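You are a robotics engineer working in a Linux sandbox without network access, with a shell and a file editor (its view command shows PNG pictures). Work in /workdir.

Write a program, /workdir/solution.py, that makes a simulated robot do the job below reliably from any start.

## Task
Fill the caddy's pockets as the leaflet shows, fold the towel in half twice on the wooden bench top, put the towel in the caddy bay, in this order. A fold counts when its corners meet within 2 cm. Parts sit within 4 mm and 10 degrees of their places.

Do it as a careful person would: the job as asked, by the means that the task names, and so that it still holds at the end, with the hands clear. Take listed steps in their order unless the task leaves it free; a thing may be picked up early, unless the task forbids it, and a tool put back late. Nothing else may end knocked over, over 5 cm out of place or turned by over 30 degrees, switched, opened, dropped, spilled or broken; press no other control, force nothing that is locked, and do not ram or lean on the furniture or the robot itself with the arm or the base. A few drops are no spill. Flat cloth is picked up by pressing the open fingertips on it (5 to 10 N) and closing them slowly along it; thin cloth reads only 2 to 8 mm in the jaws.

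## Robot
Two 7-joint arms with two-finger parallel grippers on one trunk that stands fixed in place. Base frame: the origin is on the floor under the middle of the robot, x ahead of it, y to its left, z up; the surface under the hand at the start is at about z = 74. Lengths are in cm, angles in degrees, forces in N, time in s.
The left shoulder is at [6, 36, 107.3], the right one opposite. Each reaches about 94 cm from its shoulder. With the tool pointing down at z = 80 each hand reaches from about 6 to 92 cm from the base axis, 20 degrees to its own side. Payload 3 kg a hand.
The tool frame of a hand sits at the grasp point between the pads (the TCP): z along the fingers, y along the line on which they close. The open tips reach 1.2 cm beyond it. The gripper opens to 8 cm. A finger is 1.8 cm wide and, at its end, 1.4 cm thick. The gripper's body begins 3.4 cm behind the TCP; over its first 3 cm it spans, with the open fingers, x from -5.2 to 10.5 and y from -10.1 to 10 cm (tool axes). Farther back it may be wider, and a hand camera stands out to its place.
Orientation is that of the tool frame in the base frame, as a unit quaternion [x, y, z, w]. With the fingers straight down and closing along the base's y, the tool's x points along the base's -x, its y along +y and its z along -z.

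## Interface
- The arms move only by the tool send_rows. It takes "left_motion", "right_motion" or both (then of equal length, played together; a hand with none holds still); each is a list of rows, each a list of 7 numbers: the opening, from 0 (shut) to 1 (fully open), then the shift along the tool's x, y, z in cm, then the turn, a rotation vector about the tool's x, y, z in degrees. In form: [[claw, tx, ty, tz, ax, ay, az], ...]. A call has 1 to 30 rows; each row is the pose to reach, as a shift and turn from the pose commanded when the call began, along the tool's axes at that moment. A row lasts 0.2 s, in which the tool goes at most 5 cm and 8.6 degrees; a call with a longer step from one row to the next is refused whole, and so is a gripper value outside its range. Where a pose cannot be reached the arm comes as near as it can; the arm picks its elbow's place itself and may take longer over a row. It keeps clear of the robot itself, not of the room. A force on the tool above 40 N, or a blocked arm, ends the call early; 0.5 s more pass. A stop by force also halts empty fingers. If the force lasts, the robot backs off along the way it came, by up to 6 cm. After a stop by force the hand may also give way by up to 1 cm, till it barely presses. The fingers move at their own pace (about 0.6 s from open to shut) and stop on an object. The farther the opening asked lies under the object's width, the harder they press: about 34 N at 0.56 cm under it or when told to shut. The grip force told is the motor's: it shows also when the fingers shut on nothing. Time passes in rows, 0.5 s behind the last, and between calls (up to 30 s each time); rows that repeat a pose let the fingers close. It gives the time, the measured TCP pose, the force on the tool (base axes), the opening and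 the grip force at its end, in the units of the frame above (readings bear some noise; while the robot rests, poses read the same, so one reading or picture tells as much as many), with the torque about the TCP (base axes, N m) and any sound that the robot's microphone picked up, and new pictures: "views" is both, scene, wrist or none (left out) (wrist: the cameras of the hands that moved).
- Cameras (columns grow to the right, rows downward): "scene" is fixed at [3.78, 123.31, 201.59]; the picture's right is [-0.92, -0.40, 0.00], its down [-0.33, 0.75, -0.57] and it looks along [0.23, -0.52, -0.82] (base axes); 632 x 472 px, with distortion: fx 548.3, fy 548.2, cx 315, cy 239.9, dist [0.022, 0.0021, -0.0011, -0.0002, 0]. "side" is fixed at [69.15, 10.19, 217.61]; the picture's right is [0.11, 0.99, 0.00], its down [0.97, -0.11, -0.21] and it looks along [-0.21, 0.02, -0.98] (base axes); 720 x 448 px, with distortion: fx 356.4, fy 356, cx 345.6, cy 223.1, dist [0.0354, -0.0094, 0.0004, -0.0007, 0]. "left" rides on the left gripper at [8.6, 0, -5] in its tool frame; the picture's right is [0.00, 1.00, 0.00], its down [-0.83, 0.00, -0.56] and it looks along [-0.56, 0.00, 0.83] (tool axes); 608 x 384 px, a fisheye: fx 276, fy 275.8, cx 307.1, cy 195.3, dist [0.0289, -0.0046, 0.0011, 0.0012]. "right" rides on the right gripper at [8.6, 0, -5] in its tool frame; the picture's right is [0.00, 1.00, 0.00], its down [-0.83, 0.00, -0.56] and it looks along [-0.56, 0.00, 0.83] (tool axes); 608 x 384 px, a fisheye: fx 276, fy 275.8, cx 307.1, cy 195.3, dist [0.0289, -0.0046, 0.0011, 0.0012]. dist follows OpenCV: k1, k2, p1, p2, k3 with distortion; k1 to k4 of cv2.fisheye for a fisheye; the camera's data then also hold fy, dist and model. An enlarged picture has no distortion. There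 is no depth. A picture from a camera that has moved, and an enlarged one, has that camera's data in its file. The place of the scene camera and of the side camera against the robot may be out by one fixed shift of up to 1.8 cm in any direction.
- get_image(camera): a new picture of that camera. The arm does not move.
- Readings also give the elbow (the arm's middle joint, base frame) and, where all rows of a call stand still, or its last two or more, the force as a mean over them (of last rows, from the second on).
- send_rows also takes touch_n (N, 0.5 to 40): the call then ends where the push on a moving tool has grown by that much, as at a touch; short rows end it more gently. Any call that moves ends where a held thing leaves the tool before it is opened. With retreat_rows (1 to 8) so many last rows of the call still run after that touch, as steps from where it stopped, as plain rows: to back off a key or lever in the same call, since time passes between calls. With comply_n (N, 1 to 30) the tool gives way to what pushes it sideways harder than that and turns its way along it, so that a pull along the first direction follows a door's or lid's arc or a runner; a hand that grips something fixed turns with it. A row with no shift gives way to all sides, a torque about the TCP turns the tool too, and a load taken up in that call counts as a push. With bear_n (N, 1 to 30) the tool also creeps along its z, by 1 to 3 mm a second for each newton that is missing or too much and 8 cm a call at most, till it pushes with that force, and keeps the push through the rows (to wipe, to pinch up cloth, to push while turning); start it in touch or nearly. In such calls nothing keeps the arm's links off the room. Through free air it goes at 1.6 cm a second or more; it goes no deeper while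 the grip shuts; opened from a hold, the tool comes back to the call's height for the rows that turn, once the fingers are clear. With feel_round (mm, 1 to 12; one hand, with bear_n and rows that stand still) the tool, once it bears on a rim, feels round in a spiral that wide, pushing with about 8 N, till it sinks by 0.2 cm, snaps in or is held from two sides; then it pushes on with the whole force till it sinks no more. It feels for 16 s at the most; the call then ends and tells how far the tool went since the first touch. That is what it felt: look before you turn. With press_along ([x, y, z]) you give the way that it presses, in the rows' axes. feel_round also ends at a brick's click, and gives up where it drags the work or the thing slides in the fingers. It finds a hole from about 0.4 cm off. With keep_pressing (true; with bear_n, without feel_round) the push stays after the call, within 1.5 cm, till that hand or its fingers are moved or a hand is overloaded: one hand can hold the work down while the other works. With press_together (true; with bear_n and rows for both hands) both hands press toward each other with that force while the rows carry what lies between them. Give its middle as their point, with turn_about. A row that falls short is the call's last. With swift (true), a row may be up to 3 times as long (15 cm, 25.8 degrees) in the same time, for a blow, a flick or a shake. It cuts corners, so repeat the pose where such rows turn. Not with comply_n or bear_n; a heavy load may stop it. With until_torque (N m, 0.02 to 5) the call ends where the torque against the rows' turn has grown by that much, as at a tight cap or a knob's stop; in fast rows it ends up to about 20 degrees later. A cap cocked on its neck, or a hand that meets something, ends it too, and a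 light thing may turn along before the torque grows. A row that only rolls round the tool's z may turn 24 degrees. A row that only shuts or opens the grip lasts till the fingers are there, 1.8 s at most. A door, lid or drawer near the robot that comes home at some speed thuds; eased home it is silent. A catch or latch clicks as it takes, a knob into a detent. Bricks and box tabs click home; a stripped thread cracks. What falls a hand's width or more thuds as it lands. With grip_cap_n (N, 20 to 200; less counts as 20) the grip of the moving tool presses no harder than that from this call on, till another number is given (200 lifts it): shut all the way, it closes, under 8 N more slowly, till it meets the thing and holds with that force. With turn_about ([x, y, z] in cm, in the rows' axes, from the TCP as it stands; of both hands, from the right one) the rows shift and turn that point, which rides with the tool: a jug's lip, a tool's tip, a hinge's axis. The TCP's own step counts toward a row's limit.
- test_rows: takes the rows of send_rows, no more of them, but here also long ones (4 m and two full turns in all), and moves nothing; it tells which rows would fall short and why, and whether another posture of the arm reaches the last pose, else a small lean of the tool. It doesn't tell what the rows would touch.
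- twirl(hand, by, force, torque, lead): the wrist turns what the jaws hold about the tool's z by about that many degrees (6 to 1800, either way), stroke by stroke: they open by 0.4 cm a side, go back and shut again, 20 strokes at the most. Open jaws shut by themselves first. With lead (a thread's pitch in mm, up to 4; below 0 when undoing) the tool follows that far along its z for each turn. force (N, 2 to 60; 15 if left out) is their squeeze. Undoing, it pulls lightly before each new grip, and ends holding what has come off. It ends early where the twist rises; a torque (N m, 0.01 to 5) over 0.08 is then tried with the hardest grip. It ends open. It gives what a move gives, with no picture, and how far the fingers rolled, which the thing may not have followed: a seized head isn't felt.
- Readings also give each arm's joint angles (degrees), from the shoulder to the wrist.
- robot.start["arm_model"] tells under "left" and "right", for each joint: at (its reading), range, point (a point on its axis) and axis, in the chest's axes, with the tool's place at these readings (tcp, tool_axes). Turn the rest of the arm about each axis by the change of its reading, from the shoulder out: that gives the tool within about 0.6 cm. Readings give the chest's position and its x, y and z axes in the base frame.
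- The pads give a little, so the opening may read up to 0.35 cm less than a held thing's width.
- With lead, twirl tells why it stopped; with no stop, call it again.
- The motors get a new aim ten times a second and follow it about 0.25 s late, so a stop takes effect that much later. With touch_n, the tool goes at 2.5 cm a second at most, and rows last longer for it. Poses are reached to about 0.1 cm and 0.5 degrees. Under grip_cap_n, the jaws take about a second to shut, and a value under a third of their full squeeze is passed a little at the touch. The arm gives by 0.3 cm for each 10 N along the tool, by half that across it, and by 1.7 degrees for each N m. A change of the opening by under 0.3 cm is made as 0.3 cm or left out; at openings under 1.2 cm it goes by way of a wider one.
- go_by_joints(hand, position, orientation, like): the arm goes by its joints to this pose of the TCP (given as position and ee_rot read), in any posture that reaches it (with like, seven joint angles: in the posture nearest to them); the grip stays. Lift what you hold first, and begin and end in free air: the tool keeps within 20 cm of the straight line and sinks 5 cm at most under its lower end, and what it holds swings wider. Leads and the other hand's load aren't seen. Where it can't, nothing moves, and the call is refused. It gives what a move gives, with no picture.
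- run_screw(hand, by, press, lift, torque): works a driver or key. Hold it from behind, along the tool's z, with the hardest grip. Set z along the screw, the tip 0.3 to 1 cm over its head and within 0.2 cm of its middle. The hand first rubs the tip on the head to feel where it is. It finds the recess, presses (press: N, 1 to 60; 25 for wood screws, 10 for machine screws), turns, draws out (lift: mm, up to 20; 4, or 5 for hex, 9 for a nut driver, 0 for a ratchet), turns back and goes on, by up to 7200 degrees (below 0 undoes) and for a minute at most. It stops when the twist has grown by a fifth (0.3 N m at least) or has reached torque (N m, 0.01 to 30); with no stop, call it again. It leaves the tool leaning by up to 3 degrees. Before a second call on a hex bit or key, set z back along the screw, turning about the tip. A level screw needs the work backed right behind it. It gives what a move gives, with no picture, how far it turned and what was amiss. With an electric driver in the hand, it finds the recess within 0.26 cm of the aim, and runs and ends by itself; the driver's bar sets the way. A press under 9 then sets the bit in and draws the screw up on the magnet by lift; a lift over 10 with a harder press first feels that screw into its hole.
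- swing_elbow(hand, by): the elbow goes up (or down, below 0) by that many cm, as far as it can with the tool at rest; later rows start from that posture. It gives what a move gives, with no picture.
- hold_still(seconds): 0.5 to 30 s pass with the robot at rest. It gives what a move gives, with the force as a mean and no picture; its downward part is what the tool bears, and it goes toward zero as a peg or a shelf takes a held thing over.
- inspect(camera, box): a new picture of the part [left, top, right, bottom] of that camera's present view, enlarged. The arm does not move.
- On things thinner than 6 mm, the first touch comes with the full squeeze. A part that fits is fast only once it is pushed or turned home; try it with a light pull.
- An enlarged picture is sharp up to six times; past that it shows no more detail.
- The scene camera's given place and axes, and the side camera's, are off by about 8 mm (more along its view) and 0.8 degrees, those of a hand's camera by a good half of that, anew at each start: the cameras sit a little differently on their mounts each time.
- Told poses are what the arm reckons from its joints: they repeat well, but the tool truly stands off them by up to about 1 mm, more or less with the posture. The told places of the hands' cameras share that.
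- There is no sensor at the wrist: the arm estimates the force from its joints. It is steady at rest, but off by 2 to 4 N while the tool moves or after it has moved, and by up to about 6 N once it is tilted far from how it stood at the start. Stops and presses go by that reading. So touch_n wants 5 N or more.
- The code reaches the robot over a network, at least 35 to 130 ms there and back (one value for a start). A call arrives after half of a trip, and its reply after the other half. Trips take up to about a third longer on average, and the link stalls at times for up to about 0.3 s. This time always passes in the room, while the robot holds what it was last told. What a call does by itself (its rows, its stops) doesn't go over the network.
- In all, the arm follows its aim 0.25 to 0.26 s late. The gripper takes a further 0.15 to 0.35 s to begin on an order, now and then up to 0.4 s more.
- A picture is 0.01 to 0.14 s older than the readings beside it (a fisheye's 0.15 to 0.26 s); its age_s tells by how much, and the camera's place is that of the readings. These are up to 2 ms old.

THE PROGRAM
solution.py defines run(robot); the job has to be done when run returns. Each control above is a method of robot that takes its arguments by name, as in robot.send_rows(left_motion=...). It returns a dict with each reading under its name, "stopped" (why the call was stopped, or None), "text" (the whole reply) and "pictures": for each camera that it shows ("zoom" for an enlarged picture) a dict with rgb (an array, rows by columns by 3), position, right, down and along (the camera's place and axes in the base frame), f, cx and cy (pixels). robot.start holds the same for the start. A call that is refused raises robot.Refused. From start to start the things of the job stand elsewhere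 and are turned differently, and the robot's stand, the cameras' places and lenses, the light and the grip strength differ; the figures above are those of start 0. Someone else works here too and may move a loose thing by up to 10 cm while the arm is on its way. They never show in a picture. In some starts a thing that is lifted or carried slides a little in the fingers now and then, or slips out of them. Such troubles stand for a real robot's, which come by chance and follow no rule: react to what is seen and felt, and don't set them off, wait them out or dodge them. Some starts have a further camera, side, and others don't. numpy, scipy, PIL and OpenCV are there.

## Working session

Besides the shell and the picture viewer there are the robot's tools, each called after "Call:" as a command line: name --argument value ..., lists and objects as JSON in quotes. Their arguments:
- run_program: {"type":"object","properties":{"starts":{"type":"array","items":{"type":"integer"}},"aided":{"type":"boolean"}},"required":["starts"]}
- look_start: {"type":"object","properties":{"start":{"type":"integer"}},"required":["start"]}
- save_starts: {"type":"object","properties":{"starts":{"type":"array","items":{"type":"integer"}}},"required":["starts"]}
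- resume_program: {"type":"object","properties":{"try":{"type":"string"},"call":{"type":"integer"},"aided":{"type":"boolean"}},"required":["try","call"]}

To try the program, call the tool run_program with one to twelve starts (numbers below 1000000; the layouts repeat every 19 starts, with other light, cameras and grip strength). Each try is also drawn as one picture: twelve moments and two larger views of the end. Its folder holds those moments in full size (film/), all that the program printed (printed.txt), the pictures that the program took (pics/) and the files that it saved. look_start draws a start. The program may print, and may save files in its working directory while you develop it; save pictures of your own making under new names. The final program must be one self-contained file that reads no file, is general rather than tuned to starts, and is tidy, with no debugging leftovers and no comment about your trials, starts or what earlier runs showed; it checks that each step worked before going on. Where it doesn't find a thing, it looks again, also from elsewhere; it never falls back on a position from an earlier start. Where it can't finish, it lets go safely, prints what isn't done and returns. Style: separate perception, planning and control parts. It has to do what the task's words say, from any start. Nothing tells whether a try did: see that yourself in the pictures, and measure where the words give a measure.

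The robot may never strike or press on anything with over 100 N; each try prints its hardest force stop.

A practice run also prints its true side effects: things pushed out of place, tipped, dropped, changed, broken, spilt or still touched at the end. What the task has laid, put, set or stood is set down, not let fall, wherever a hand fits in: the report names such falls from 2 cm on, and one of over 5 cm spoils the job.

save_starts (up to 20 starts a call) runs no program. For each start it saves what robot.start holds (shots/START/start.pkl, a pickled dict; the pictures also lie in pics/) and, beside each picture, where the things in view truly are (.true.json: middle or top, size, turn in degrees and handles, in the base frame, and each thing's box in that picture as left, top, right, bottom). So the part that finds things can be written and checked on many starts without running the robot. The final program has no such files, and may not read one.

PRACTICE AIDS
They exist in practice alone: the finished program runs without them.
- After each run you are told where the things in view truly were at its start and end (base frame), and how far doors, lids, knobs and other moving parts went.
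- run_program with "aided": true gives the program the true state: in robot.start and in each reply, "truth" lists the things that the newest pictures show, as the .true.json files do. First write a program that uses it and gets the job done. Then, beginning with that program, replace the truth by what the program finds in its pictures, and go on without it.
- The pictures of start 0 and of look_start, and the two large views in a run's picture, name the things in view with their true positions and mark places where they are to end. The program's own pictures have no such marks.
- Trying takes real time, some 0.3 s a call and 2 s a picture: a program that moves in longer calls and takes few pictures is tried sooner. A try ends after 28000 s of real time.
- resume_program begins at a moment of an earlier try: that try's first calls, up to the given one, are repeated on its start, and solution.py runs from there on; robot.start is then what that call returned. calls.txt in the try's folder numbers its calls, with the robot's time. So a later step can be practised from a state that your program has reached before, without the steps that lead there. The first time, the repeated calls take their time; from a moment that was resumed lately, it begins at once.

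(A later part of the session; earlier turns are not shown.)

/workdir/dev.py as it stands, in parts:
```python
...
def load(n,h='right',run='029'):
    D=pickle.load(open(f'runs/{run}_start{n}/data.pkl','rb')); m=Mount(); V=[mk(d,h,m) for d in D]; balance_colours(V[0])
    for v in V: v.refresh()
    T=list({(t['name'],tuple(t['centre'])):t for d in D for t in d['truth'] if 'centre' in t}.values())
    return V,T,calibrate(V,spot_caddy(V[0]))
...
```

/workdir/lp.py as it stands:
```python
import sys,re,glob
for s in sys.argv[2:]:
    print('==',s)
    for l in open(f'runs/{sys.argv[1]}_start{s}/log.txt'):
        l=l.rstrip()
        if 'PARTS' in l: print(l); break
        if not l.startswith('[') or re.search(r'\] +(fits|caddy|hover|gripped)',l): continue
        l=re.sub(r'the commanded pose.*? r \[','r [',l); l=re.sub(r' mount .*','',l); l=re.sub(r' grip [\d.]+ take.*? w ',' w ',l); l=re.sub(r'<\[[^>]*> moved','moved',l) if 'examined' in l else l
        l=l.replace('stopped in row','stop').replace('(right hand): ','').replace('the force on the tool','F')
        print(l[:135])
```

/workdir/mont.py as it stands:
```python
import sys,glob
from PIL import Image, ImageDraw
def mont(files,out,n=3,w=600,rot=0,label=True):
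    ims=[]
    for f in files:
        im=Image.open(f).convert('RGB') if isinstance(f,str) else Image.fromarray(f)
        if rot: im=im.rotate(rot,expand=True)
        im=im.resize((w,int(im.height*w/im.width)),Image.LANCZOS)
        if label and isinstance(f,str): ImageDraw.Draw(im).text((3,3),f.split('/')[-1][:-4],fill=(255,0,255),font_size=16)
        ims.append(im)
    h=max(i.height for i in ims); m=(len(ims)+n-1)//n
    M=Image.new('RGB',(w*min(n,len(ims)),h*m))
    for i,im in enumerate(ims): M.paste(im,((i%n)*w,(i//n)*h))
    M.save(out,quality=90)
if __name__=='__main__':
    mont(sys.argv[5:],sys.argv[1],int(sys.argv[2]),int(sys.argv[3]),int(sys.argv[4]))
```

View /workdir/runs/104_start1120/film.png

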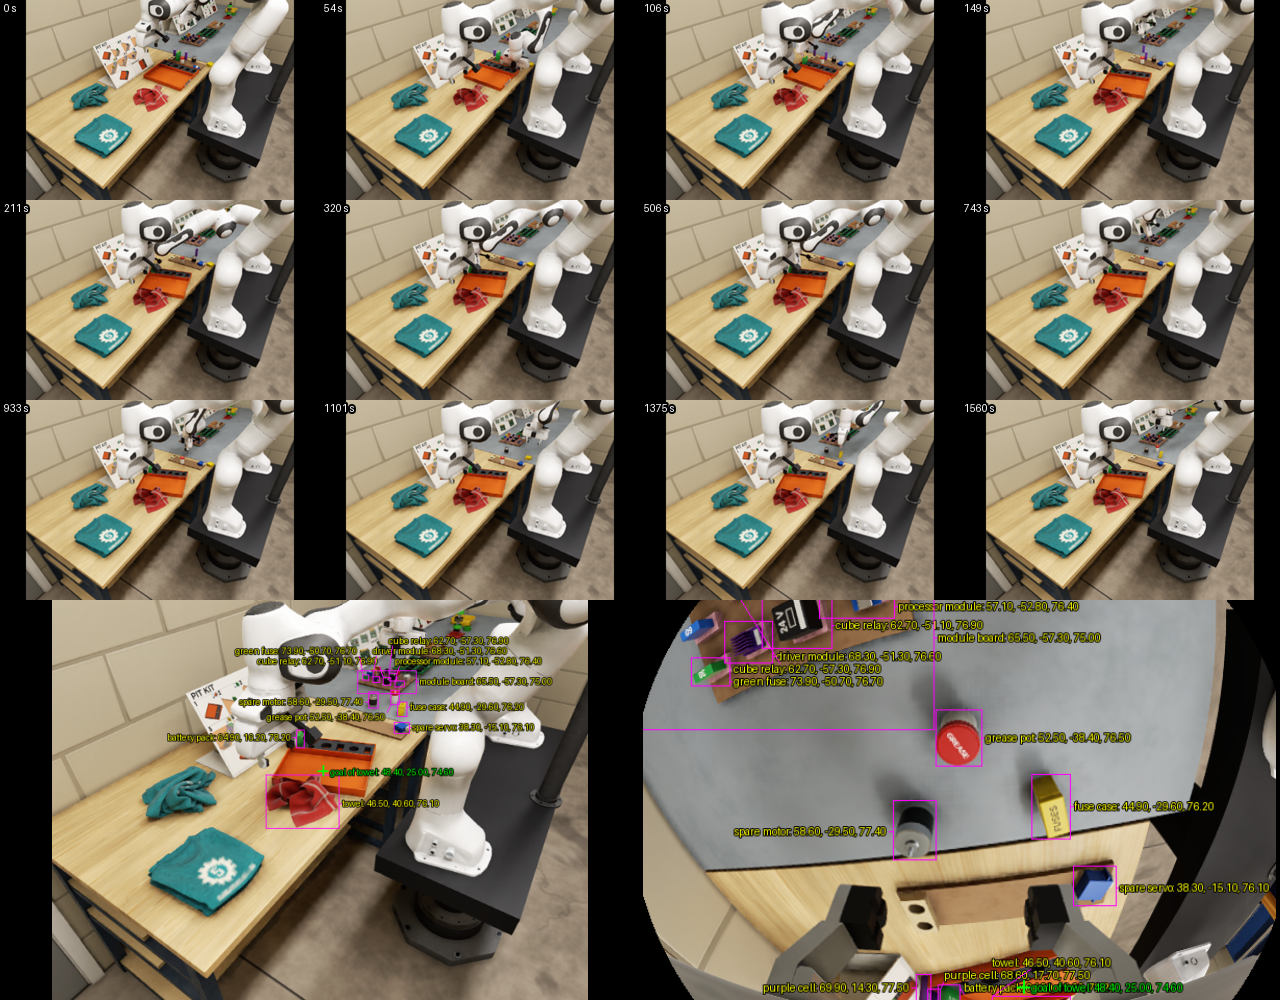

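```bash
cd /workdir; ls runs/104_start1120/pics | grep png | sed -n 20,48p | tr '\n' ' '; sed -n '/\[214\]/,/\[272\]/p' runs/104_start1120/log.txt | cut -c1-230; sed -n 44,75p runs/104_start1120/calls.txt | tr '\n' ';'; grep -n "def flight" -A14 src/e_plan.py
```

```text
056_right.png 057_zoom.png 059_right.png 060_zoom.png 066_right.png 071_right.png 077_right.png 078_zoom.png 081_right.png 083_zoom.png 085_right.png 086_zoom.png 091_right.png 092_zoom.png 096_right.png 097_zoom.png 104_right.png 105_zoom.png 112_right.png 115_right.png 117_right.png 122_right.png 127_right.png 128_zoom.png 137_right.png 138_zoom.png 145_right.png 147_right.png 150_right.png [214] placed battery pack [-0.11 -0.02  0.  ] q0.84 | err [-0.11 -0.18  0.  ] T0.0/0 y1.6
[221] plan cell HOME grip 0.09 take 0.39 leave 0.25 <[0.  0.  5.3] yaw 180.0 z [ 0.  0. -1.]> w 2.08 open 3.88 
    take <[ 62.68 -15.41  80.4 ] yaw -120.0 z [-0. -0. -1.]> leave <[58.17  0.81 79.9 ] yaw -165.0 z [ 0.  0. -1.]> drop 0.0
[225] hover [-0.03 -0.31  0.  ] turn 19.9 q0.92 | err [ 0.05 -0.11 -0.06] T0.0/0 y179.8
[231] gripped 2.03 of 2.08 off [ 0.03 -0.06  0.07] [-0.49  1.37  0.58]
[238]    fits [(0.49, [0.01, -0.06, 0.0], 0.0), (0.45, [0.01, -0.06, 0.0], 0.0), (0.39, [0.01, -0.05, 0.0], 0.0)]
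[238] held [ 0.01 -0.06  0.  ] pitch 0.0 q0.49 w2.02 | err [0.39 0.13 1.33] T0.3/4 y123.1
[238] caddy [-0.    0.03  0.  ] 1.60 q0.03
[250]    fits [(0.49, [0.02, -0.03, -0.0], 0.0), (0.46, [0.02, -0.03, -0.0], 0.0), (0.41, [0.03, -0.03, 0.0], 0.1)]
[250] held [ 0.02 -0.03 -0.  ] pitch 0.0 q0.49 w2.02 | err [0.35 0.15 1.4 ] T0.3/4 y123.1
[250] caddy [ 0.01 -0.05  0.  ] 8.20 q0.03
[261]    fits [(0.52, [0.03, 0.01, 0.0], 0.0), (0.48, [0.03, 0.01, 0.0], 0.0), (0.42, [0.04, 0.01, 0.0], 0.1)]
[261] held [0.03 0.01 0.  ] pitch 0.0 q0.52 w2.02 | err [0.36 0.1  1.35] T0.3/4 y123.2
[261] caddy [ 0.01 -0.06  0.  ] 7.83 q0.04
[267]    124.4 stopped in row 3 (right hand): the force on the tool changed by as much as was asked; the commanded pose now l r [63.32  8.82 82.44] F[ 0.  -0.9  1.2] w2.02 [[2.54, 0.47]]
[267] seat short 2.54 [0.12 0.1  2.54] [ 0.  -0.9  1.2]
[272]    fits [(0.5, [0.02, -0.02, 0.0], 0.0), (0.46, [0.02, -0.02, 0.0], 0.0), (0.43, [0.03, -0.02, 0.0], 0.1)]
44 95.6 s get_image;45 95.7 s inspect;46 97.0 s send_rows;47 97.0 s get_image;48 97.1 s inspect;49 98.1 s send_rows;50 100.2 s send_rows;51 101.4 s send_rows;52 102.5 s send_rows;53 102.6 s get_image;54 105.8 s test_rows;55 105.8 s test_rows;56 108.3 s send_rows;57 108.4 s get_image;58 109.6 s send_rows;59 113.0 s send_rows;60 114.1 s send_rows;61 115.8 s send_rows;62 115.9 s get_image;63 116.0 s inspect;64 117.5 s test_rows;65 118.9 s send_rows;66 118.9 s get_image;67 119.0 s inspect;68 121.4 s send_rows;69 121.4 s get_image;70 121.5 s inspect;71 123.3 s send_rows;72 124.4 s send_rows;73 125.4 s send_rows;74 125.4 s get_image;75 125.5 s inspect;121:def flight(hand, start, end, relief, points):
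122-    """The corners of a path that goes straight up, across just high enough, and straight down."""
123-    count = 2 + int(np.linalg.norm(end.p - start.p) / 1.5 + turn_between(hand, start, end) / 8)
124-    level = max(pose.p[2] + relief.lift_needed(pose(points)) for pose in [start] + steps_between(hand, start, end, count))
125-    return [pose.shifted(Z * max(level - pose.p[2], 0)) for pose in (start, end)] + [end]
126-
127-
128-@dataclass(eq=False)
129-class Grip:
130-    """A way of holding a part: the tool's pose in the part's frame."""
131-    frame: Pose
132-    width: float
133-    cost: float
134-
135-
```

```bash
cd /workdir; sed -n 120,316p src/e_plan.py
```

```text
def flight(hand, start, end, relief, points):
    """The corners of a path that goes straight up, across just high enough, and straight down."""
    count = 2 + int(np.linalg.norm(end.p - start.p) / 1.5 + turn_between(hand, start, end) / 8)
    level = max(pose.p[2] + relief.lift_needed(pose(points)) for pose in [start] + steps_between(hand, start, end, count))
    return [pose.shifted(Z * max(level - pose.p[2], 0)) for pose in (start, end)] + [end]


@dataclass(eq=False)
class Grip:
    """A way of holding a part: the tool's pose in the part's frame."""
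    frame: Pose
    width: float
    cost: float


def pad_contact(kind, frame):
    """How long the patch is in which a pad touches a part, on the worse side."""
    lengths = []
    for side in (-1, 1):
        reach = side * frame.inv()(kind.corners)[:, 1]
        face = kind.corners[reach > reach.max() - 0.1]
        x, _, z = frame.inv()(box_surface(face.min(0), face.max(0), 0.15)).T
        on_pad = (abs(x) < 0.8) & (abs(z - 0.1) < 1.0)
        lengths.append(np.hypot(np.ptp(x[on_pad]), np.ptp(z[on_pad])) if on_pad.any() else 0.0)
    return min(lengths)


def grip_frames(kind):
    """Tool poses in a part's frame that may do for gripping it, each with a cost."""
    top, backs = kind.size[2], (0.0, 0.35, 0.65)
    for spin in [0] if kind.round else [0, 90, 180, 270]:
        sides = (0.0,) if kind.round or spin % 180 else (0.0, -1.2, 1.2)
        for pitch in (-110, -100, -90, -30, -20, -10, 0, 10, 20, 30, 50, 58, 66, 74, 90):
            R, steep = tool_turn(spin, pitch), abs(pitch) > 40
            heights = np.arange(top - 0.2, top / 2 - 0.3, -0.35) if steep else top - vec(0.1, 0.4, 0.7, 1.1, 1.6)
            for height, back, side in itertools.product(heights, backs if steep else [0], sides if pitch == 0 else [0]):
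                cost = 0.8 * max(0.8 - (top - height), 0) + 0.8 * back + abs(side) + 0.05 * (height - top / 2)
                yield Pose(height * Z + R @ (side, 0, -back), R), cost + 0.3 * (spin % 180 > 0)
        for roll, back, side in itertools.product((-90, 90), backs, sides):     # by its top and its foot
            R = turn(Z, spin) @ turn(X, roll)
            yield Pose(kind.corners[:, 2].max() / 2 * Z + R @ (side, 0, -back), R), 2.0 + 0.8 * back + abs(side)


@functools.lru_cache(maxsize=None)
def grips(kind):
    """The grips of a kind of part that give the pads a hold and keep the gripper's body clear of it."""
    found = []
    for frame, cost in grip_frames(kind):
        local, contact = frame.inv()(part_points(kind)), pad_contact(kind, frame)
        if contact > 0.9 and not any(((local > low - 0.3) & (local < high + 0.3)).all(1).any()
                                     for low, high in hand_boxes(OPEN)[6:]):
            found.append(Grip(frame, round(np.ptp(local[:, 1]), 2), cost + 2.0 * max(1.7 - contact, 0)))
    return found


@dataclass(eq=False)
class Stop:
    """A place where the hand takes or leaves a part."""
    tool: Pose
    part: Pose
    opening: float
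    cost: float


@dataclass(eq=False)
class Move:
    part: Part
    grip: Grip
    take: Stop
    leave: Stop
    pocket: tuple = None    # None: the part is only set aside


def way_in(tool):
    """The direction from which open jaws come in: from above, square to the line on which they close."""
    return unit(Z - tool.R[:, 1] * tool.R[2, 1])


class MovePlanner:
    """Chooses how to take a part and where to leave it. reachable(pose) tells whether the arm gets there."""

    def __init__(self, hand, scene, reachable):
        self.hand, self.scene, self.reachable = hand, scene, reachable

    def _posture_cost(self, tool, most_lean):
        lean = angle_between(tool.R[:, 2], -Z)
        if lean > most_lean or abs(tool.R[2, 1]) > 0.35:
            return np.inf
        strain = wrist_strain(self.hand, tool)
        cramped = max(tool.R[:, 2] @ unit((tool.p - SHOULDERS[self.hand]) * (1, 1, 0)) - 0.35, 0)
        return np.inf if strain > 1 else 0.6 * strain ** 4 + min(lean, 30) / 25 + max(lean - 58, 0) / 20 + 5 * cramped

    def _room(self, tool, opening, relief):
        backs = (0, 2, 4) if abs(tool.R[2, 1]) > 0.04 else (0,)
        return min(relief.clearance(tool(hand_points(opening)) + back * way_in(tool)) for back in backs)

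    @staticmethod
    def _spun(kind, pose):
        """The poses that look the same as a given one."""
        if not kind.round:
            return [pose]
        up = pose.R.T @ Z
        first = heading(up) if np.hypot(*up[:2]) > 0.05 else -heading(pose.R[:, 0])
        return [pose @ Pose(R=turn(Z, first + spin)) for spin in range(0, 360, 15)]

    def takes(self, part, grip, relief):
        stops = []
        for pose in self._spun(part.kind, part.pose):
            tool = pose @ grip.frame
            cost = self._posture_cost(tool, 42)
            if cost < np.inf:
                room, opening = max((min(self._room(tool, grip.width + 2 * gap, relief), gap), grip.width + 2 * gap)
                                    for gap in np.minimum((0.3, 0.5, 0.9), (OPEN - grip.width) / 2))
                if room > 0.11:
                    stops.append(Stop(tool, pose, opening, cost + 0.35 / room))
        return sorted(stops, key=lambda stop: stop.cost)

    def leaves(self, grip, targets, relief, most_lean):
        stops, opening = [], grip.width + 0.7
        for pose, extra in targets:
            tool = pose @ grip.frame
            cost = self._posture_cost(tool, most_lean) + extra
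            cost += 0.4 * (pose.p[2] > TABLE + 0.3) * max(tool.R[:, 0] @ self.scene.caddy.R[:, 0], 0)     # to see empty pockets
            if cost < np.inf:
                rooms = [(self._room(tool.shifted(drop * Z), opening, relief), drop) for drop in (0, 0.2, 0.4, 0.7)]
                rooms = [(0.3 / room + 2.5 * drop, drop) for room, drop in rooms if room > 0.11]
                if rooms:
                    stops.append(Stop(tool.shifted(min(rooms)[1] * Z), pose, opening, cost + min(rooms)[0]))
        return sorted(stops, key=lambda stop: stop.cost)

    def free_spots(self, near, relief):
        """A few bare places on the benches with room around them, not far from a point, with their costs."""
        fine = int(0.5 / relief.STEP)
        room = ndimage.distance_transform_edt(relief.heights[::fine, ::fine] < TABLE + 0.3) / 2
        firm = ndimage.distance_transform_edt(self.scene.bare & (GROUND[..., 0] > BENCH_EDGE)) / 2
        cost = np.linalg.norm(GROUND - near, axis=-1) / 25 + np.maximum(12 - room, 0) / 3
        cost[(room < 5) | (firm < 4.5) | (abs(GROUND[..., 0] - 50) > 12)] = np.inf
        cost[(GROUND[..., 1] > self.scene.caddy.p[1]) | (GROUND[..., 1] < self.scene.right_end + 5)] = np.inf
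        spots = []
        while len(spots) < 2 and cost.min() < np.inf:
            spots.append((GROUND.reshape(-1, 3)[cost.argmin()], cost.min()))
            cost[np.linalg.norm(GROUND - spots[-1][0], axis=-1) < 7] = np.inf
        return spots

    def resting_places(self, part, attitudes, relief):
        """Poses on free spots, with their costs, in some attitudes turned about the vertical."""
        kind, targets = part.kind, []
        for (spot, cost), attitude, yaw in itertools.product(self.free_spots(part.centre, relief), attitudes,
                                                             range(0, 360, 20)):
            R = turn(Z, yaw) @ attitude
            pose = Pose(spot - R @ kind.middle * (1, 1, 0) - Z * (kind.corners @ R[2]).min(), R)
            # The next grip is easiest with the top, or else the long side, pointing away from the caddy.
            pointer = R[:, 2] if abs(R[2, 2]) < 0.5 else None if kind.round else R[:, 0]
            targets.append((pose, cost + (0 if pointer is None else (wrap(heading(pointer) + 90) / 110) ** 4)))
        return targets

    def destinations(self, part, pocket, relief):
        """Where a part may go, best first: home, or on a free spot upright, lying, or tilted as it is."""
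        if pocket and part.tilt < 25:
            yield pocket, [(pose, 0.0) for pose in self._spun(part.kind, self.scene.goal(pocket))], 22
        yield None, self.resting_places(part, [np.eye(3)], relief), 78
        lying = [turn(Y, 90), turn(Y, -90)] + [turn(X, 90), turn(X, -90)] * (not part.kind.round)
        yield None, self.resting_places(part, lying, relief), 78
        yield None, self.resting_places(part, [part.pose.R], relief), 78

    def move_part(self, part, pocket):
        """The cheapest move of a part to its pocket or, failing that, to a free spot; or None."""
        relief = Relief(self.scene, without=[part])
        takes = [(grip, self.takes(part, grip, relief)) for grip in grips(part.kind)]
        for home, targets, most_lean in self.destinations(part, pocket, relief):
            moves = [Move(part, grip, take, leave, home) for grip, stops in takes if stops
                     for leave in self.leaves(grip, targets, relief, most_lean)[:12] for take in stops[:8]]
            for move in sorted(moves, key=lambda move: move.grip.cost + move.take.cost + move.leave.cost):
                if self.reachable(move.take.tool) and self.reachable(move.leave.tool):
                    LOG('plan', part.kind.name, 'HOME' if home else 'ASIDE', f'grip {move.grip.cost:.2f} take {move.take.cost:.2f} leave {move.leave.cost:.2f}', move.grip.frame, 'w', move.grip.width, 'open', round(move.take.opening, 2), '\n    take', move.take.tool, 'leave', move.leave.tool, 'drop', round((move.leave.tool.p - move.leave.part(move.grip.frame.p))[2], 2))  # DEV
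                    return move
        return None

    def next_move(self, part, pocket):
        """A move of a part toward its pocket, or of a neighbour that stands in the way; or None."""
        move = self.move_part(part, pocket)
        for other in sorted(self.scene.parts, key=lambda other: np.linalg.norm(other.centre - part.centre))[1:]:
            if not move and not self.scene.is_home(other) and np.linalg.norm(other.centre - part.centre) < 14:
                move = self.move_part(other, None)
        return move

    def revised(self, move, grip, tool):
        """A move that is under way, planned anew for the grip as it has turned out; or None."""
        relief = Relief(self.scene, without=[move.part])
        for home, targets, most_lean in self.destinations(move.part, move.pocket, relief):
            stops = self.leaves(grip, targets, relief, most_lean + 5)
            for stop in sorted(stops, key=lambda stop: stop.cost + turn_between(self.hand, tool, stop.tool) / 30
                               + np.linalg.norm(tool.p - stop.tool.p) / 5):
                if self.reachable(stop.tool):
                    return replace(move, grip=grip, leave=stop, pocket=home)
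        return None
```

```bash
cd /workdir; P=runs/104_start1120/pics; python mont.py v/m.png 3 440 0 $P/066_right.png $P/071_right.png $P/077_right.png $P/081_right.png $P/085_right.png $P/104_right.png $P/112_right.png $P/122_right.png $P/137_right.png; ls runs/104_start1120/film; for n in 066 077 085 137; do python -c "
import json;j=json.load(open('$P/${n}_right.json'));print(j['position'])"; done; ls $P | grep -c true; ls $P | sed -n 60,75p
```

```text
00_0s.png
01_54s.png
02_106s.png
03_149s.png
04_211s.png
05_320s.png
06_506s.png
07_743s.png
08_933s.png
09_1101s.png
10_1375s.png
11_1560s.png
[54.23, -1.16, 89.64]
[49.78, -1.32, 88.32]
[54.89, 6.45, 87.53]
[41.04, -32.64, 91.2]
0
085_right.png
086_zoom.json
086_zoom.png
091_right.json
091_right.png
092_zoom.json
092_zoom.png
096_right.json
096_right.png
097_zoom.json
097_zoom.png
104_right.json
104_right.png
105_zoom.json
105_zoom.png
112_right.json
```

View /workdir/v/m.png

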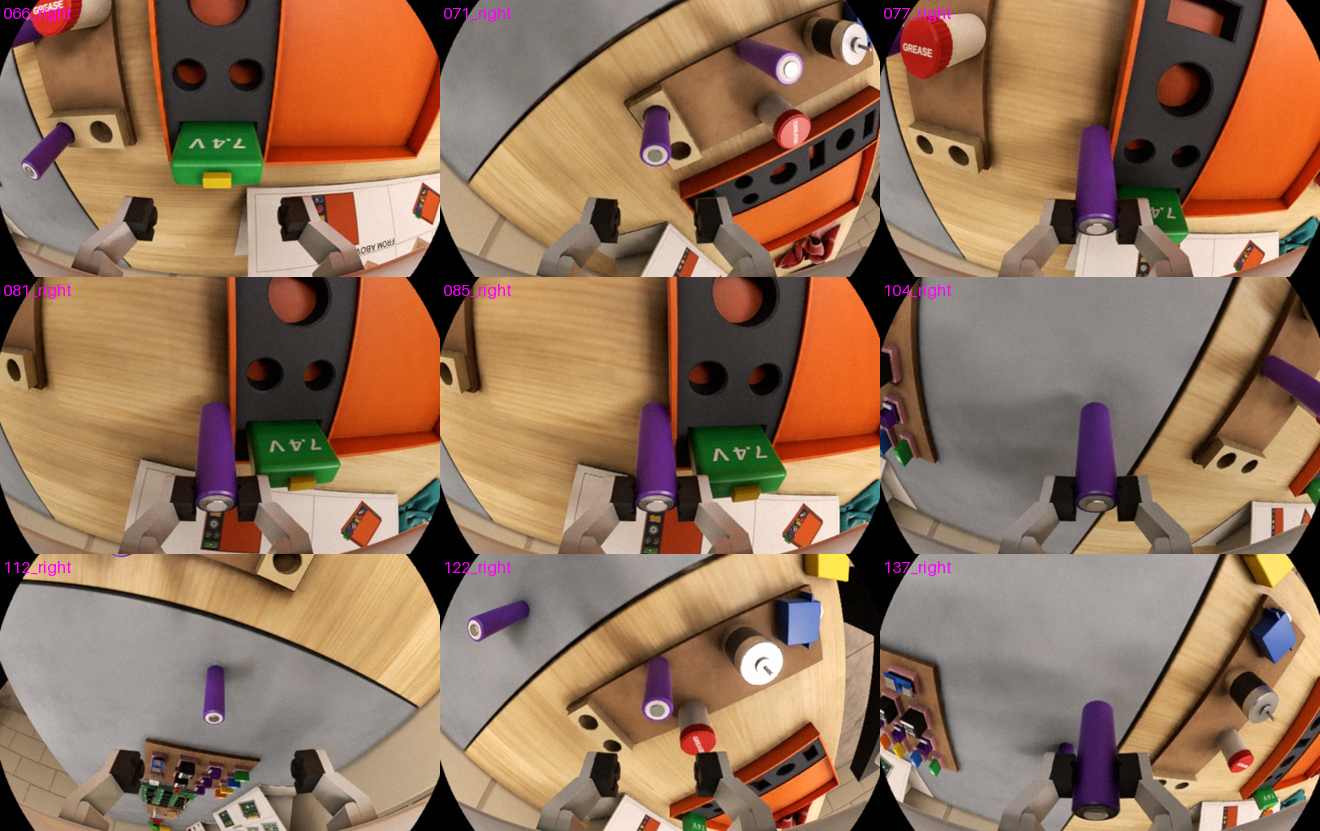

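```bash
cd /workdir; python lp.py 104 1108 | cut -c1-140 | grep -vE "held" | awk '/out of reach/{n++; if(n>2) next} !/out of reach/{n=0} {print}' | head -64; grep -E "SHORT" runs/104_start1108/log.txt | head -4 | cut -c1-600
```

```text
== 1108
[76] survey <[50.38  9.13 74.  ] yaw 0.3 z [0. 0. 1.]>
[91] plan battery pack HOME w 2.0 open 3.8
[128]    47.7 stop 6 F changed by as much as was asked; r [62.98 -0.98 80.5 ] F[0.1 1.6 1.5] w1.98 [[0.11, 0.17]]
[128] seat short 0.1 [0.01 0.05 0.1 ] [0.1 1.6 1.5]
[134] placed battery pack [ 0.05 -0.1   0.  ] q0.88 | err [-0.05 -0.17  0.  ] T0.0/0 y0.7
[139] plan cell HOME w 2.08 open 3.88
[167] seat short 0.07 [0.02 0.03 0.07] [1.4 1.4 1.7]
[172] placed cell [-0.22 -0.02  0.  ] q0.89 | err [-0.29 -0.09 -0.06] T0.0/0 y-10.9
[176] plan cell HOME w 2.08 open 3.88
[205]    87.0 stop 6 F changed by as much as was asked; r [58.22 -3.08 80.79] F[-1.1  0.7  0.4] w2.02 [[0.06, 0.16]]
[205] seat short 0.06 [-0.   -0.01  0.06] [-1.1  0.7  0.4]
[210] placed cell [ 0.05 -0.27  0.  ] q0.77 | err [-0.04 -0.33 -0.06] T0.0/0 y-19.5
[226] examined motor [ 68.81 -21.43  75.79] T90 q0.60 moved [ 0.06 55.21] | err [-0.15 -0.02 -0.01] T90.0/90 y-0.5
[232]    out of reach <[ 62.   -29.5   77.95] yaw 180.0 z [-0.91  0.   -0.41]> from <[ 65.21 -17.54  87.34] yaw 132.7 z [ 0.13 -0.14 -0
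[233] plan motor ASIDE w 3.6 open 5.4
[292] examined motor [ 62.06 -29.46  76.6 ] T0 q0.58 moved [0.07 2.08] | err [-0.04 -0.06  0.  ] T0.0/0 y103.1
[296] plan motor HOME w 3.6 open 5.4
[311] FAILED motor
[341] survey <[50.35  9.2  74.  ] yaw 0.3 z [0. 0. 1.]>
[345] plan motor HOME w 3.6 open 5.4
[375] seat short 0.05 [-0.    0.01  0.05] [-0.6  1.2  1.2]
[381] placed motor [-0.02 -0.03  0.  ] q0.98 | err [-0.12 -0.14  0.  ] T0.0/0 y9.1
[399] examined fuse case [ 39.92 -21.46  75.13] T90 q0.88 moved [0.08 0.05] | err [ 0.02 -0.06  0.03] T90.0/89 y-0.4
[407] plan fuse case ASIDE w 4.46 open 6.26
[420] FAILED fuse case
[457] survey <[50.41  9.16 74.  ] yaw 0.2 z [0. 0. 1.]>
[478] examined fuse case [ 40.23 -22.69  75.13] T90 q0.81 moved [  3.18 180.  ] | err [-0.07  0.01  0.03] T90.0/89 y-179.9
[483] plan fuse case ASIDE w 4.46 open 6.26
[485]    268.7 stop 8 the arm was blocked (arm near the robot's body); r [ 37.07 -24.04  85.25] F[0.6 0.4 1.2] w7.06 [[4.37, 56.99]]
[485] FAILED fuse case
[523] survey <[50.38  9.16 74.  ] yaw 0.3 z [0. 0. 1.]>
[551] examined fuse case [ 40.23 -22.66  75.13] T90 q0.83 moved [0.1  3.35] | err [-0.07  0.04  0.03] T90.0/89 y0.1
[553] plan fuse case ASIDE w 4.46 open 6.26
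[562]    SHORT [[0.81, 16.21]] [<[ 40.53 -24.19  82.72] yaw -78.9 z [-0.08  0.4  -0.91]>] , 160.0, 143.5, -113.4, -32.6, 30.1] | right_
[562] FAILED fuse case
[566]    SHORT [[17.53, 60.54]] [<[ 42.78 -12.   106.53] yaw 180.0 z [-0.24 -0.   -0.97]>] s: [-124.6, -12.2, 139.8, 132.5, -153.2, -32
[572]    SHORT [[19.17, 112.59]] [<[44.26 -1.05 96.44] yaw 120.0 z [ 0.05 -0.09 -0.99]>] 2, 132.0, 132.9, -150.4, -32.5, 119.9] | right
[574]    SHORT [[8.21, 39.61]] [<[ 41.43 -11.75  94.55] yaw -150.0 z [-0.32 -0.19 -0.93]>] : [-116.6, -13.1, 132.0, 133.0, -150.3, -32.
[578]    SHORT [[10.35, 30.82]] [<[ 50.   -27.22  94.64] yaw -90.0 z [ 0.    0.24 -0.97]>] 11.0, 161.6, 129.7, -159.3, -32.9, 118.7] | 
[581]    SHORT [[20.41, 75.02]] [<[ 61.31 -12.37  94.55] yaw -50.0 z [ 0.21 -0.25 -0.95]>] -147.3, -11.2, 161.5, 129.6, -159.2, -32.6, 
[587] survey <[50.41  9.22 74.  ] yaw 0.2 z [0. 0. 1.]>
[593]    SHORT [[5.74, 112.96]] [<[ 38.76 -17.48  86.71] yaw 106.2 z [ 0.05 -0.18 -0.98]>] 1, 113.4, 135.5, -138.4, -32.3, 119.9] | rig
[595]    SHORT [[3.82, 37.36]] [<[ 40.23 -22.72  87.93] yaw -168.3 z [-0.24 -0.05 -0.97]>] : [-102.5, -18.2, 113.5, 135.8, -138.0, -32.
[599]    SHORT [[2.27, 17.61]] [<[ 41.38 -28.05  86.71] yaw -78.3 z [-0.04  0.19 -0.98]>] 59.4, -15.0, 162.7, 133.9, -150.5, -32.7, 74.
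[602] examined fuse case [ 40.26 -22.72  75.13] T90 q0.98 moved [  0.01 180.  ] | err [-0.04 -0.02  0.03] T90.0/89 y0.4
[606]    out of reach <[ 46.58 -28.9   77.76] yaw -170.0 z [-0.9  -0.16 -0.41]> from <[ 41.39 -25.97  87.62] yaw -95.8 z [ 0.03  0.19 -
[606]    out of reach <[ 46.58 -29.1   77.76] yaw 170.0 z [-0.9   0.16 -0.41]> from <[ 41.39 -25.97  87.62] yaw -95.8 z [ 0.03  0.19 -0
[629] plan fuse case ASIDE w 4.46 open 6.26
[631]    SHORT [[3.9, 16.06]] [<[ 40.51 -23.91  82.72] yaw -78.6 z [-0.08  0.4  -0.91]>]  -17.4, 164.8, 134.8, -143.3, -32.8, 61.3] | r
[631] FAILED fuse case
[633]    SHORT [[20.52, 78.15]] [<[ 42.78 -12.   106.53] yaw 180.0 z [-0.24 -0.   -0.97]>]  [-153.2, -12.4, 162.9, 132.7, -156.3, -32.9
[638]    SHORT [[21.15, 113.7]] [<[44.76  0.45 96.44] yaw 120.0 z [ 0.05 -0.09 -0.99]>] 1.8, -14.5, 136.6, 131.4, -151.3, -33.0, 119.2]
[642]    SHORT [[10.25, 39.39]] [<[ 41.93 -10.25  94.55] yaw -150.0 z [-0.32 -0.19 -0.93]>] s: [-121.9, -14.5, 136.7, 131.4, -151.3, -3
[645]    SHORT [[9.44, 30.01]] [<[ 50.5  -25.72  94.64] yaw -90.0 z [ 0.    0.24 -0.97]>]  [-149.4, -12.3, 163.8, 128.5, -160.4, -32.7,
[648]    SHORT [[21.21, 75.03]] [<[ 61.81 -10.87  94.55] yaw -50.0 z [ 0.21 -0.25 -0.95]>] [-149.3, -12.3, 163.7, 128.5, -160.4, -32.7,
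[654] survey <[50.4   9.23 74.  ] yaw 0.2 z [0. 0. 1.]>
[659]    SHORT [[5.79, 113.22]] [<[ 38.75 -17.49  86.71] yaw 106.2 z [ 0.05 -0.18 -0.98]>] .5, -18.9, 116.5, 134.4, -138.6, -32.5, 119.
[662]    SHORT [[3.79, 37.44]] [<[ 40.22 -22.73  87.93] yaw -168.5 z [-0.24 -0.05 -0.97]>] s: [-105.3, -18.9, 116.3, 134.9, -138.3, -32
[666]    SHORT [[2.28, 17.44]] [<[ 41.35 -28.06  86.71] yaw -78.5 z [-0.04  0.19 -0.98]>] , -15.3, 163.2, 133.5, -151.0, -32.7, 75.4] |
[669] examined fuse case [ 40.26 -22.69  75.13] T90 q0.97 moved [0.03 0.03] | err [-0.04  0.01  0.03] T90.0/89 y0.6
[671]    out of reach <[ 46.08 -28.9   77.76] yaw -170.0 z [-0.9  -0.16 -0.41]> from <[ 41.51 -25.94  87.53] yaw -95.8 z [ 0.03  0.19 -
[672]    out of reach <[ 46.08 -29.1   77.76] yaw 170.0 z [-0.9   0.16 -0.41]> from <[ 41.51 -25.94  87.53] yaw -95.8 z [ 0.03  0.19 -0
[678] plan fuse case ASIDE w 4.46 open 6.26
[562]    SHORT [[0.81, 16.21]] [<[ 40.53 -24.19  82.72] yaw -78.9 z [-0.08  0.4  -0.91]>] , 160.0, 143.5, -113.4, -32.6, 30.1] | right_elbow: [24.99, -33.5, 133.7] | right hand out of reach, approached as far as the arm can: row 25 (row 25: joint 1, 6 at its end (1 is at the shoulder); short by 0.2 cm and 3.0 degrees) | right joints allow a turn about the tool's z of: [90.0, -240.0] | chest position: [-0.0, -0.01, 107.3] | chest axes: [[1.0, 0.0, -0.0001], [0.0, 1.0, 0.0001], [0.0001, -0.0001, 1.0]] | stops so far: 1
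[566]    SHORT [[17.53, 60.54]] [<[ 42.78 -12.   106.53] yaw 180.0 z [-0.24 -0.   -0.97]>] s: [-124.6, -12.2, 139.8, 132.5, -153.2, -32.9, 118.4] | right_elbow: [17.7, -28.52, 136.8] | right hand out of reach, approached as far as the arm can: row 7 (row 7: joint 6, 7 at its end (1 is at the shoulder); short by 0.5 cm and 2.0 degrees) | right joints allow a turn about the tool's z of: [0.0, -330.0] | chest position: [-0.01, 0.0, 107.3] | chest axes: [[1.0, 0.0, 0.0], [0.0, 1.0, 0.0], [0.0, 0.0, 1.0]] | stops so far: 1
[572]    SHORT [[19.17, 112.59]] [<[44.26 -1.05 96.44] yaw 120.0 z [ 0.05 -0.09 -0.99]>] 2, 132.0, 132.9, -150.4, -32.5, 119.9] | right_elbow: [17.11, -27.5, 136.81] | right hand out of reach, approached as far as the arm can: row 2 (row 2: joint 6, 7 at its end (1 is at the shoulder); short by 0.7 cm and 4.0 degrees) | right joints allow a turn about the tool's z of: [0.0, -340.0] | chest position: [0.01, -0.03, 107.3] | chest axes: [[1.0, 0.0, -0.0002], [0.0, 1.0, 0.0003], [0.0002, -0.0003, 1.0]] | stops so far: 1
[574]    SHORT [[8.21, 39.61]] [<[ 41.43 -11.75  94.55] yaw -150.0 z [-0.32 -0.19 -0.93]>] : [-116.6, -13.1, 132.0, 133.0, -150.3, -32.4, 119.8] | right_elbow: [17.11, -27.5, 136.81] | right hand out of reach, approached as far as the arm can: row 2 (row 2: joint 6, 7 at its end (1 is at the shoulder); short by 1.0 cm and 5.0 degrees) | right joints allow a turn about the tool's z of: [0.0, -340.0] | chest position: [-0.01, 0.0, 107.3] | chest axes: [[1.0, 0.0, 0.0], [0.0, 1.0, 0.0], [0.0, 0.0, 1.0]] | stops so far: 1
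```

```bash
cd /workdir; python lp.py 104 1109 | cut -c1-130 | awk '/out of reach/{n++; if(n>1) next} !/out of reach/{n=0} {print}' | grep -vE "held.*(q0\.[5-9])|seat short -?0\.[01]" | head -100
```

```text
== 1109
[81] survey <[50.44  9.03 74.  ] yaw 0.0 z [0. 0. 1.]>
[97] plan battery pack HOME w 5.6 open 7.4
[147] placed battery pack [-0.25  0.01  0.  ] q0.84 | err [-0.44 -0.14  0.  ] T0.0/0 y-179.9
[151] plan cell HOME w 2.08 open 3.88
[178]    74.6 stop 4 F changed by as much as was asked; r [58.    1.02 81.62] F[-1.  -0.3  0.5] w2.05 [[1.83, 0.24]]
[214] FEEL cell depth 1.83 went [ 0.11  0.02 -1.81] []
[220] placed cell [-0.24 -0.16  0.  ] q0.89 | err [-0.43 -0.22 -0.06] T0.0/0 y55.9
[237] examined cell [ 67.7  -24.61  75.04] T90 q0.89 moved [  7.04 179.2 ] | err [-0.11  0.1   0.04] T90.0/90 y-0.3
[245]    out of reach <[ 62.62 -30.5   78.78] yaw 180.0 z [-0.96  0.   -0.28]> from <[ 72.83 -26.91  86.64] yaw -23.6 z [-0.17  0.
[245] plan cell ASIDE w 2.08 open 3.88
[269] held [ 0.08 -0.1   0.1 ] pitch 0.0 q0.48 w1.98 | err [ 0.07 -0.11  0.14] T0.4/0 y34.2
[275]    128.3 stop 6 F changed by as much as was asked; r [ 62.37 -29.94  79.26] F[-1.1 -0.5 -0.5] w1.98 [[0.26, 0.22]]
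[295] examined cell [ 61.72 -30.43  77.45] T0 q0.75 moved [ 0.29 24.61] | err [-0.08 -0.03 -0.06] T0.0/0 y58.6
[298] plan cell HOME w 2.08 open 3.88
[330] placed cell [-0.16 -0.25  0.  ] q0.75 | err [-0.13 -0.42 -0.06] T0.0/0 y-121.8
[333] plan motor HOME w 3.6 open 5.4
[356] held [ 0.07 -0.05  0.03] pitch -0.0 q0.47 w3.52 | err [-0.2  -0.27 -0.01] T0.2/1 y-10.9
[360]    179.8 stop 4 F changed by as much as was asked; r [52.99 -0.82 80.44] F[-1.1  0.2 -2.5] w3.52 [[1.74, 0.36]]
[365]    183.0 stop 3 it sank and bears again, or is held from two sides; r [52.89 -0.92 78.69] F[-1.77 -1.12  2.88] w3.52 [[1.76,
[365] FEEL motor depth 1.74 went [-0.1  -0.1  -1.75] ['stop 3 it sank and bears again, or is held from two sides; the commanded po
[370] placed motor [-0.19 -0.13  0.  ] q1.00 | err [-0.27 -0.21  0.  ] T0.0/0 y-135.6
[372]    SHORT [[2.41, 2.86]] [<[ 27.06 -18.54  86.71] yaw 174.7 z [ 0.19 -0.02 -0.98]>] t angles: [74.5, -21.0, -48.1, 173.8, -62
[386] examined fuse case [ 32.54 -18.93  74.98] T86 q0.81 moved [  0.31 179.54] | err [-0.06 -0.03 -0.12] T86.2/89 y-0.2
[392] plan fuse case ASIDE w 4.46 open 5.46
[397]    SHORT [[3.65, 81.08]] [<[ 31.03 -18.7   82.68] yaw 174.0 z [ 0.34 -0.05 -0.94]>] 0.1 | right_joint angles: [98.3, -13.9, 
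[397] FAILED fuse case
[433] survey <[50.59  9.27 74.  ] yaw -0.4 z [0. 0. 1.]>
[452]    SHORT [[0.83, 11.49]] [<[ 26.98 -18.39  86.71] yaw 174.0 z [ 0.19 -0.02 -0.98]>] _joint angles: [-14.1, -78.5, 89.7, 173.
[456] examined fuse case [ 32.48 -18.92  75.13] T90 q0.81 moved [0.1 0.4] | err [-0.12 -0.02  0.03] T90.0/89 y0.4
[460]    out of reach <[ 30.93 -18.77  75.72] yaw 174.4 z [ 0.4  -0.04 -0.91]> from <[ 27.8  -18.42  86.86] yaw -175.0 z [ 0.13  0
[460] plan fuse case ASIDE w 4.46 open 6.26
[483] held [-0.03 -0.2  -0.03] pitch -0.0 q0.45 w4.45 | err [-0.21 -0.14  0.63] T0.3/2 y0.4
[488]    256.6 stop 5 F changed by as much as was asked; r [ 38.17 -30.09  79.11] F[-0.1  2.5  3.1] w4.45 [[0.76, 0.27]]
[513] examined fuse case [ 38.15 -29.37  76.2 ] T0 q0.91 moved [0.19 0.55] | err [-0.05 -0.17  0.  ] T0.0/0 y0.6
[516] plan fuse case HOME w 4.46 open 6.26
[531]    282.2 stop 6 the held thing left the tool; r [ 40.45 -22.43  84.26] F[-0.7 -0.5  1.3] w0.0 [[22.94, 68.78]]
[531] FAILED fuse case
[569] survey <[50.72  9.26 74.  ] yaw -0.6 z [0. 0. 1.]>
[595] examined fuse case [ 47.24 -22.09  75.13] T90 q0.78 moved [  0.11 180.  ] | err [ 0.04 -0.09  0.03] T90.0/89 y-179.5
[597] plan fuse case ASIDE w 4.4 open 6.2
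[644] examined fuse case [ 47.   -29.41  74.96] T91 q0.89 moved [  0.16 179.65] | err [-0.   -0.11 -0.14] T91.0/89 y-0.0
[647] plan fuse case ASIDE w 4.46 open 5.06
[704] examined fuse case [ 47.13 -29.63  76.2 ] T0 q0.91 moved [0.18 0.38] | err [-0.07 -0.13  0.  ] T0.0/0 y0.4
[706] plan fuse case HOME w 4.46 open 6.26
[739] placed fuse case [-0.13  0.02  0.  ] q0.93 | err [-0.28 -0.09  0.  ] T0.0/0 y-0.8
[745] plan grease pot HOME w 3.34 open 5.14
[768] held [-0.04 -0.11  0.02] pitch -0.0 q0.33 w3.14 | err [-0.08 -0.13 -0.06] T0.3/0 y167.3
[774] held [-0.02  0.03  0.02] pitch 0.0 q0.40 w3.14 | err [-0.04 -0.15 -0.01] T0.3/0 y166.9
[785] placed grease pot [-0.17 -0.05  0.  ] q0.55 | err [-0.16 -0.16 -0.02] T0.0/0 y44.5
[787] plan servo HOME w 5.4 open 7.2
[799]    440.5 stop 4 the held thing left the tool; r [38.47 -2.48 81.78] F[-1.  -1.1  0.6] w0.0 [[1.79, 0.37]]
[799] FAILED servo
[834] survey <[50.66  9.26 74.  ] yaw -0.5 z [0. 0. 1.]>
[861] examined servo [ 44.24 -13.2   76.1 ] T90 q0.68 moved [0.15 1.88] | err [ 0.02 -0.09  0.  ] T90.0/90 y1.2
[867] plan servo ASIDE w 5.4 open 7.2
[881] FAILED servo
[913] survey <[50.68  9.22 74.  ] yaw -0.5 z [0. 0. 1.]>
[938] examined servo [ 53.7  -12.97  76.1 ] T90 q0.70 moved [0.12 0.56] | err [-0.02 -0.07  0.  ] T90.0/90 y-0.2
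[943] plan servo ASIDE w 5.4 open 7.2
[956]    540.3 stop 6 the held thing left the tool; r [ 53.81 -21.48  77.82] F[-0.2 -0.7  0.8] w0.0 [[8.15, 29.54]]
[956] FAILED servo
[985] survey <[50.58  9.29 74.  ] yaw -0.5 z [0. 0. 1.]>
[1006] examined servo [ 53.99 -21.36  75.  ] T90 q0.68 moved [0.1  0.86] | err [-0.   -0.06  0.  ] T90.0/90 y0.3
[1008] plan servo ASIDE w 4.12 open 5.92
[1027] held [ 0.07 -0.09  0.01] pitch -0.0 q0.46 w4.16 | err [-0.05 -0.1  -0.02] T89.9/90 y-1.0
[1050] examined servo [ 53.87 -29.54  75.  ] T90 q0.71 moved [0.14 0.08] | err [-0.06 -0.04  0.  ] T90.0/90 y0.1
[1053] plan servo ASIDE w 5.4 open 6.0
[1064]    615.3 stop 4 the held thing left the tool; r [ 54.38 -30.55  78.81] F[-2.   0.2  0.1] w4.35 [[1.71, 70.33]]
[1069] held [0. 0. 0.] pitch 0.0 q0.02 w4.35 | err [-0.18  1.16  2.79] T70.3/90 y-31.1
[1072] FAILED servo
[1100] survey <[50.65  9.34 74.  ] yaw -0.3 z [0. 0. 1.]>
[1119] examined servo [ 53.9  -30.57  75.  ] T90 q0.68 moved [0.06 1.43] | err [-0.13  0.    0.  ] T90.0/90 y0.0
[1122] plan servo ASIDE w 5.4 open 6.0
[1174] examined servo [ 47.28 -30.44  75.85] T0 q0.65 moved [0.23 2.15] | err [-0.12  0.06 -0.04] T0.0/0 y2.1
[1177] plan servo HOME w 5.4 open 7.2
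[1190]    700.2 stop 8 the held thing left the tool; r [ 42.58 -15.27  84.18] F[-0.4 -0.6  0.5] w0.0 [[15.36, 34.53]]
[1190] FAILED servo
[1224] survey <[50.64  9.3  74.  ] yaw -0.6 z [0. 0. 1.]>
[1266] survey <[50.55  9.34 74.  ] yaw -0.5 z [0. 0. 1.]>
[1304] survey <[50.69  9.34 74.  ] yaw -0.3 z [0. 0. 1.]>
[1342] survey <[50.65  9.29 74.  ] yaw -0.7 z [0. 0. 1.]>
[1380] survey <[50.65  9.31 74.  ] yaw -0.4 z [0. 0. 1.]>
[1417] survey <[50.62  9.29 74.  ] yaw -0.6 z [0. 0. 1.]>
[1451] survey <[50.73  9.31 74.  ] yaw -0.5 z [0. 0. 1.]>
[1488] survey <[50.62  9.24 74.  ] yaw -0.7 z [0. 0. 1.]>
[1522] survey <[50.67  9.24 74.  ] yaw -0.4 z [0. 0. 1.]>
[1522] PARTS ['the servo is not in its pocket'] 902.3
```

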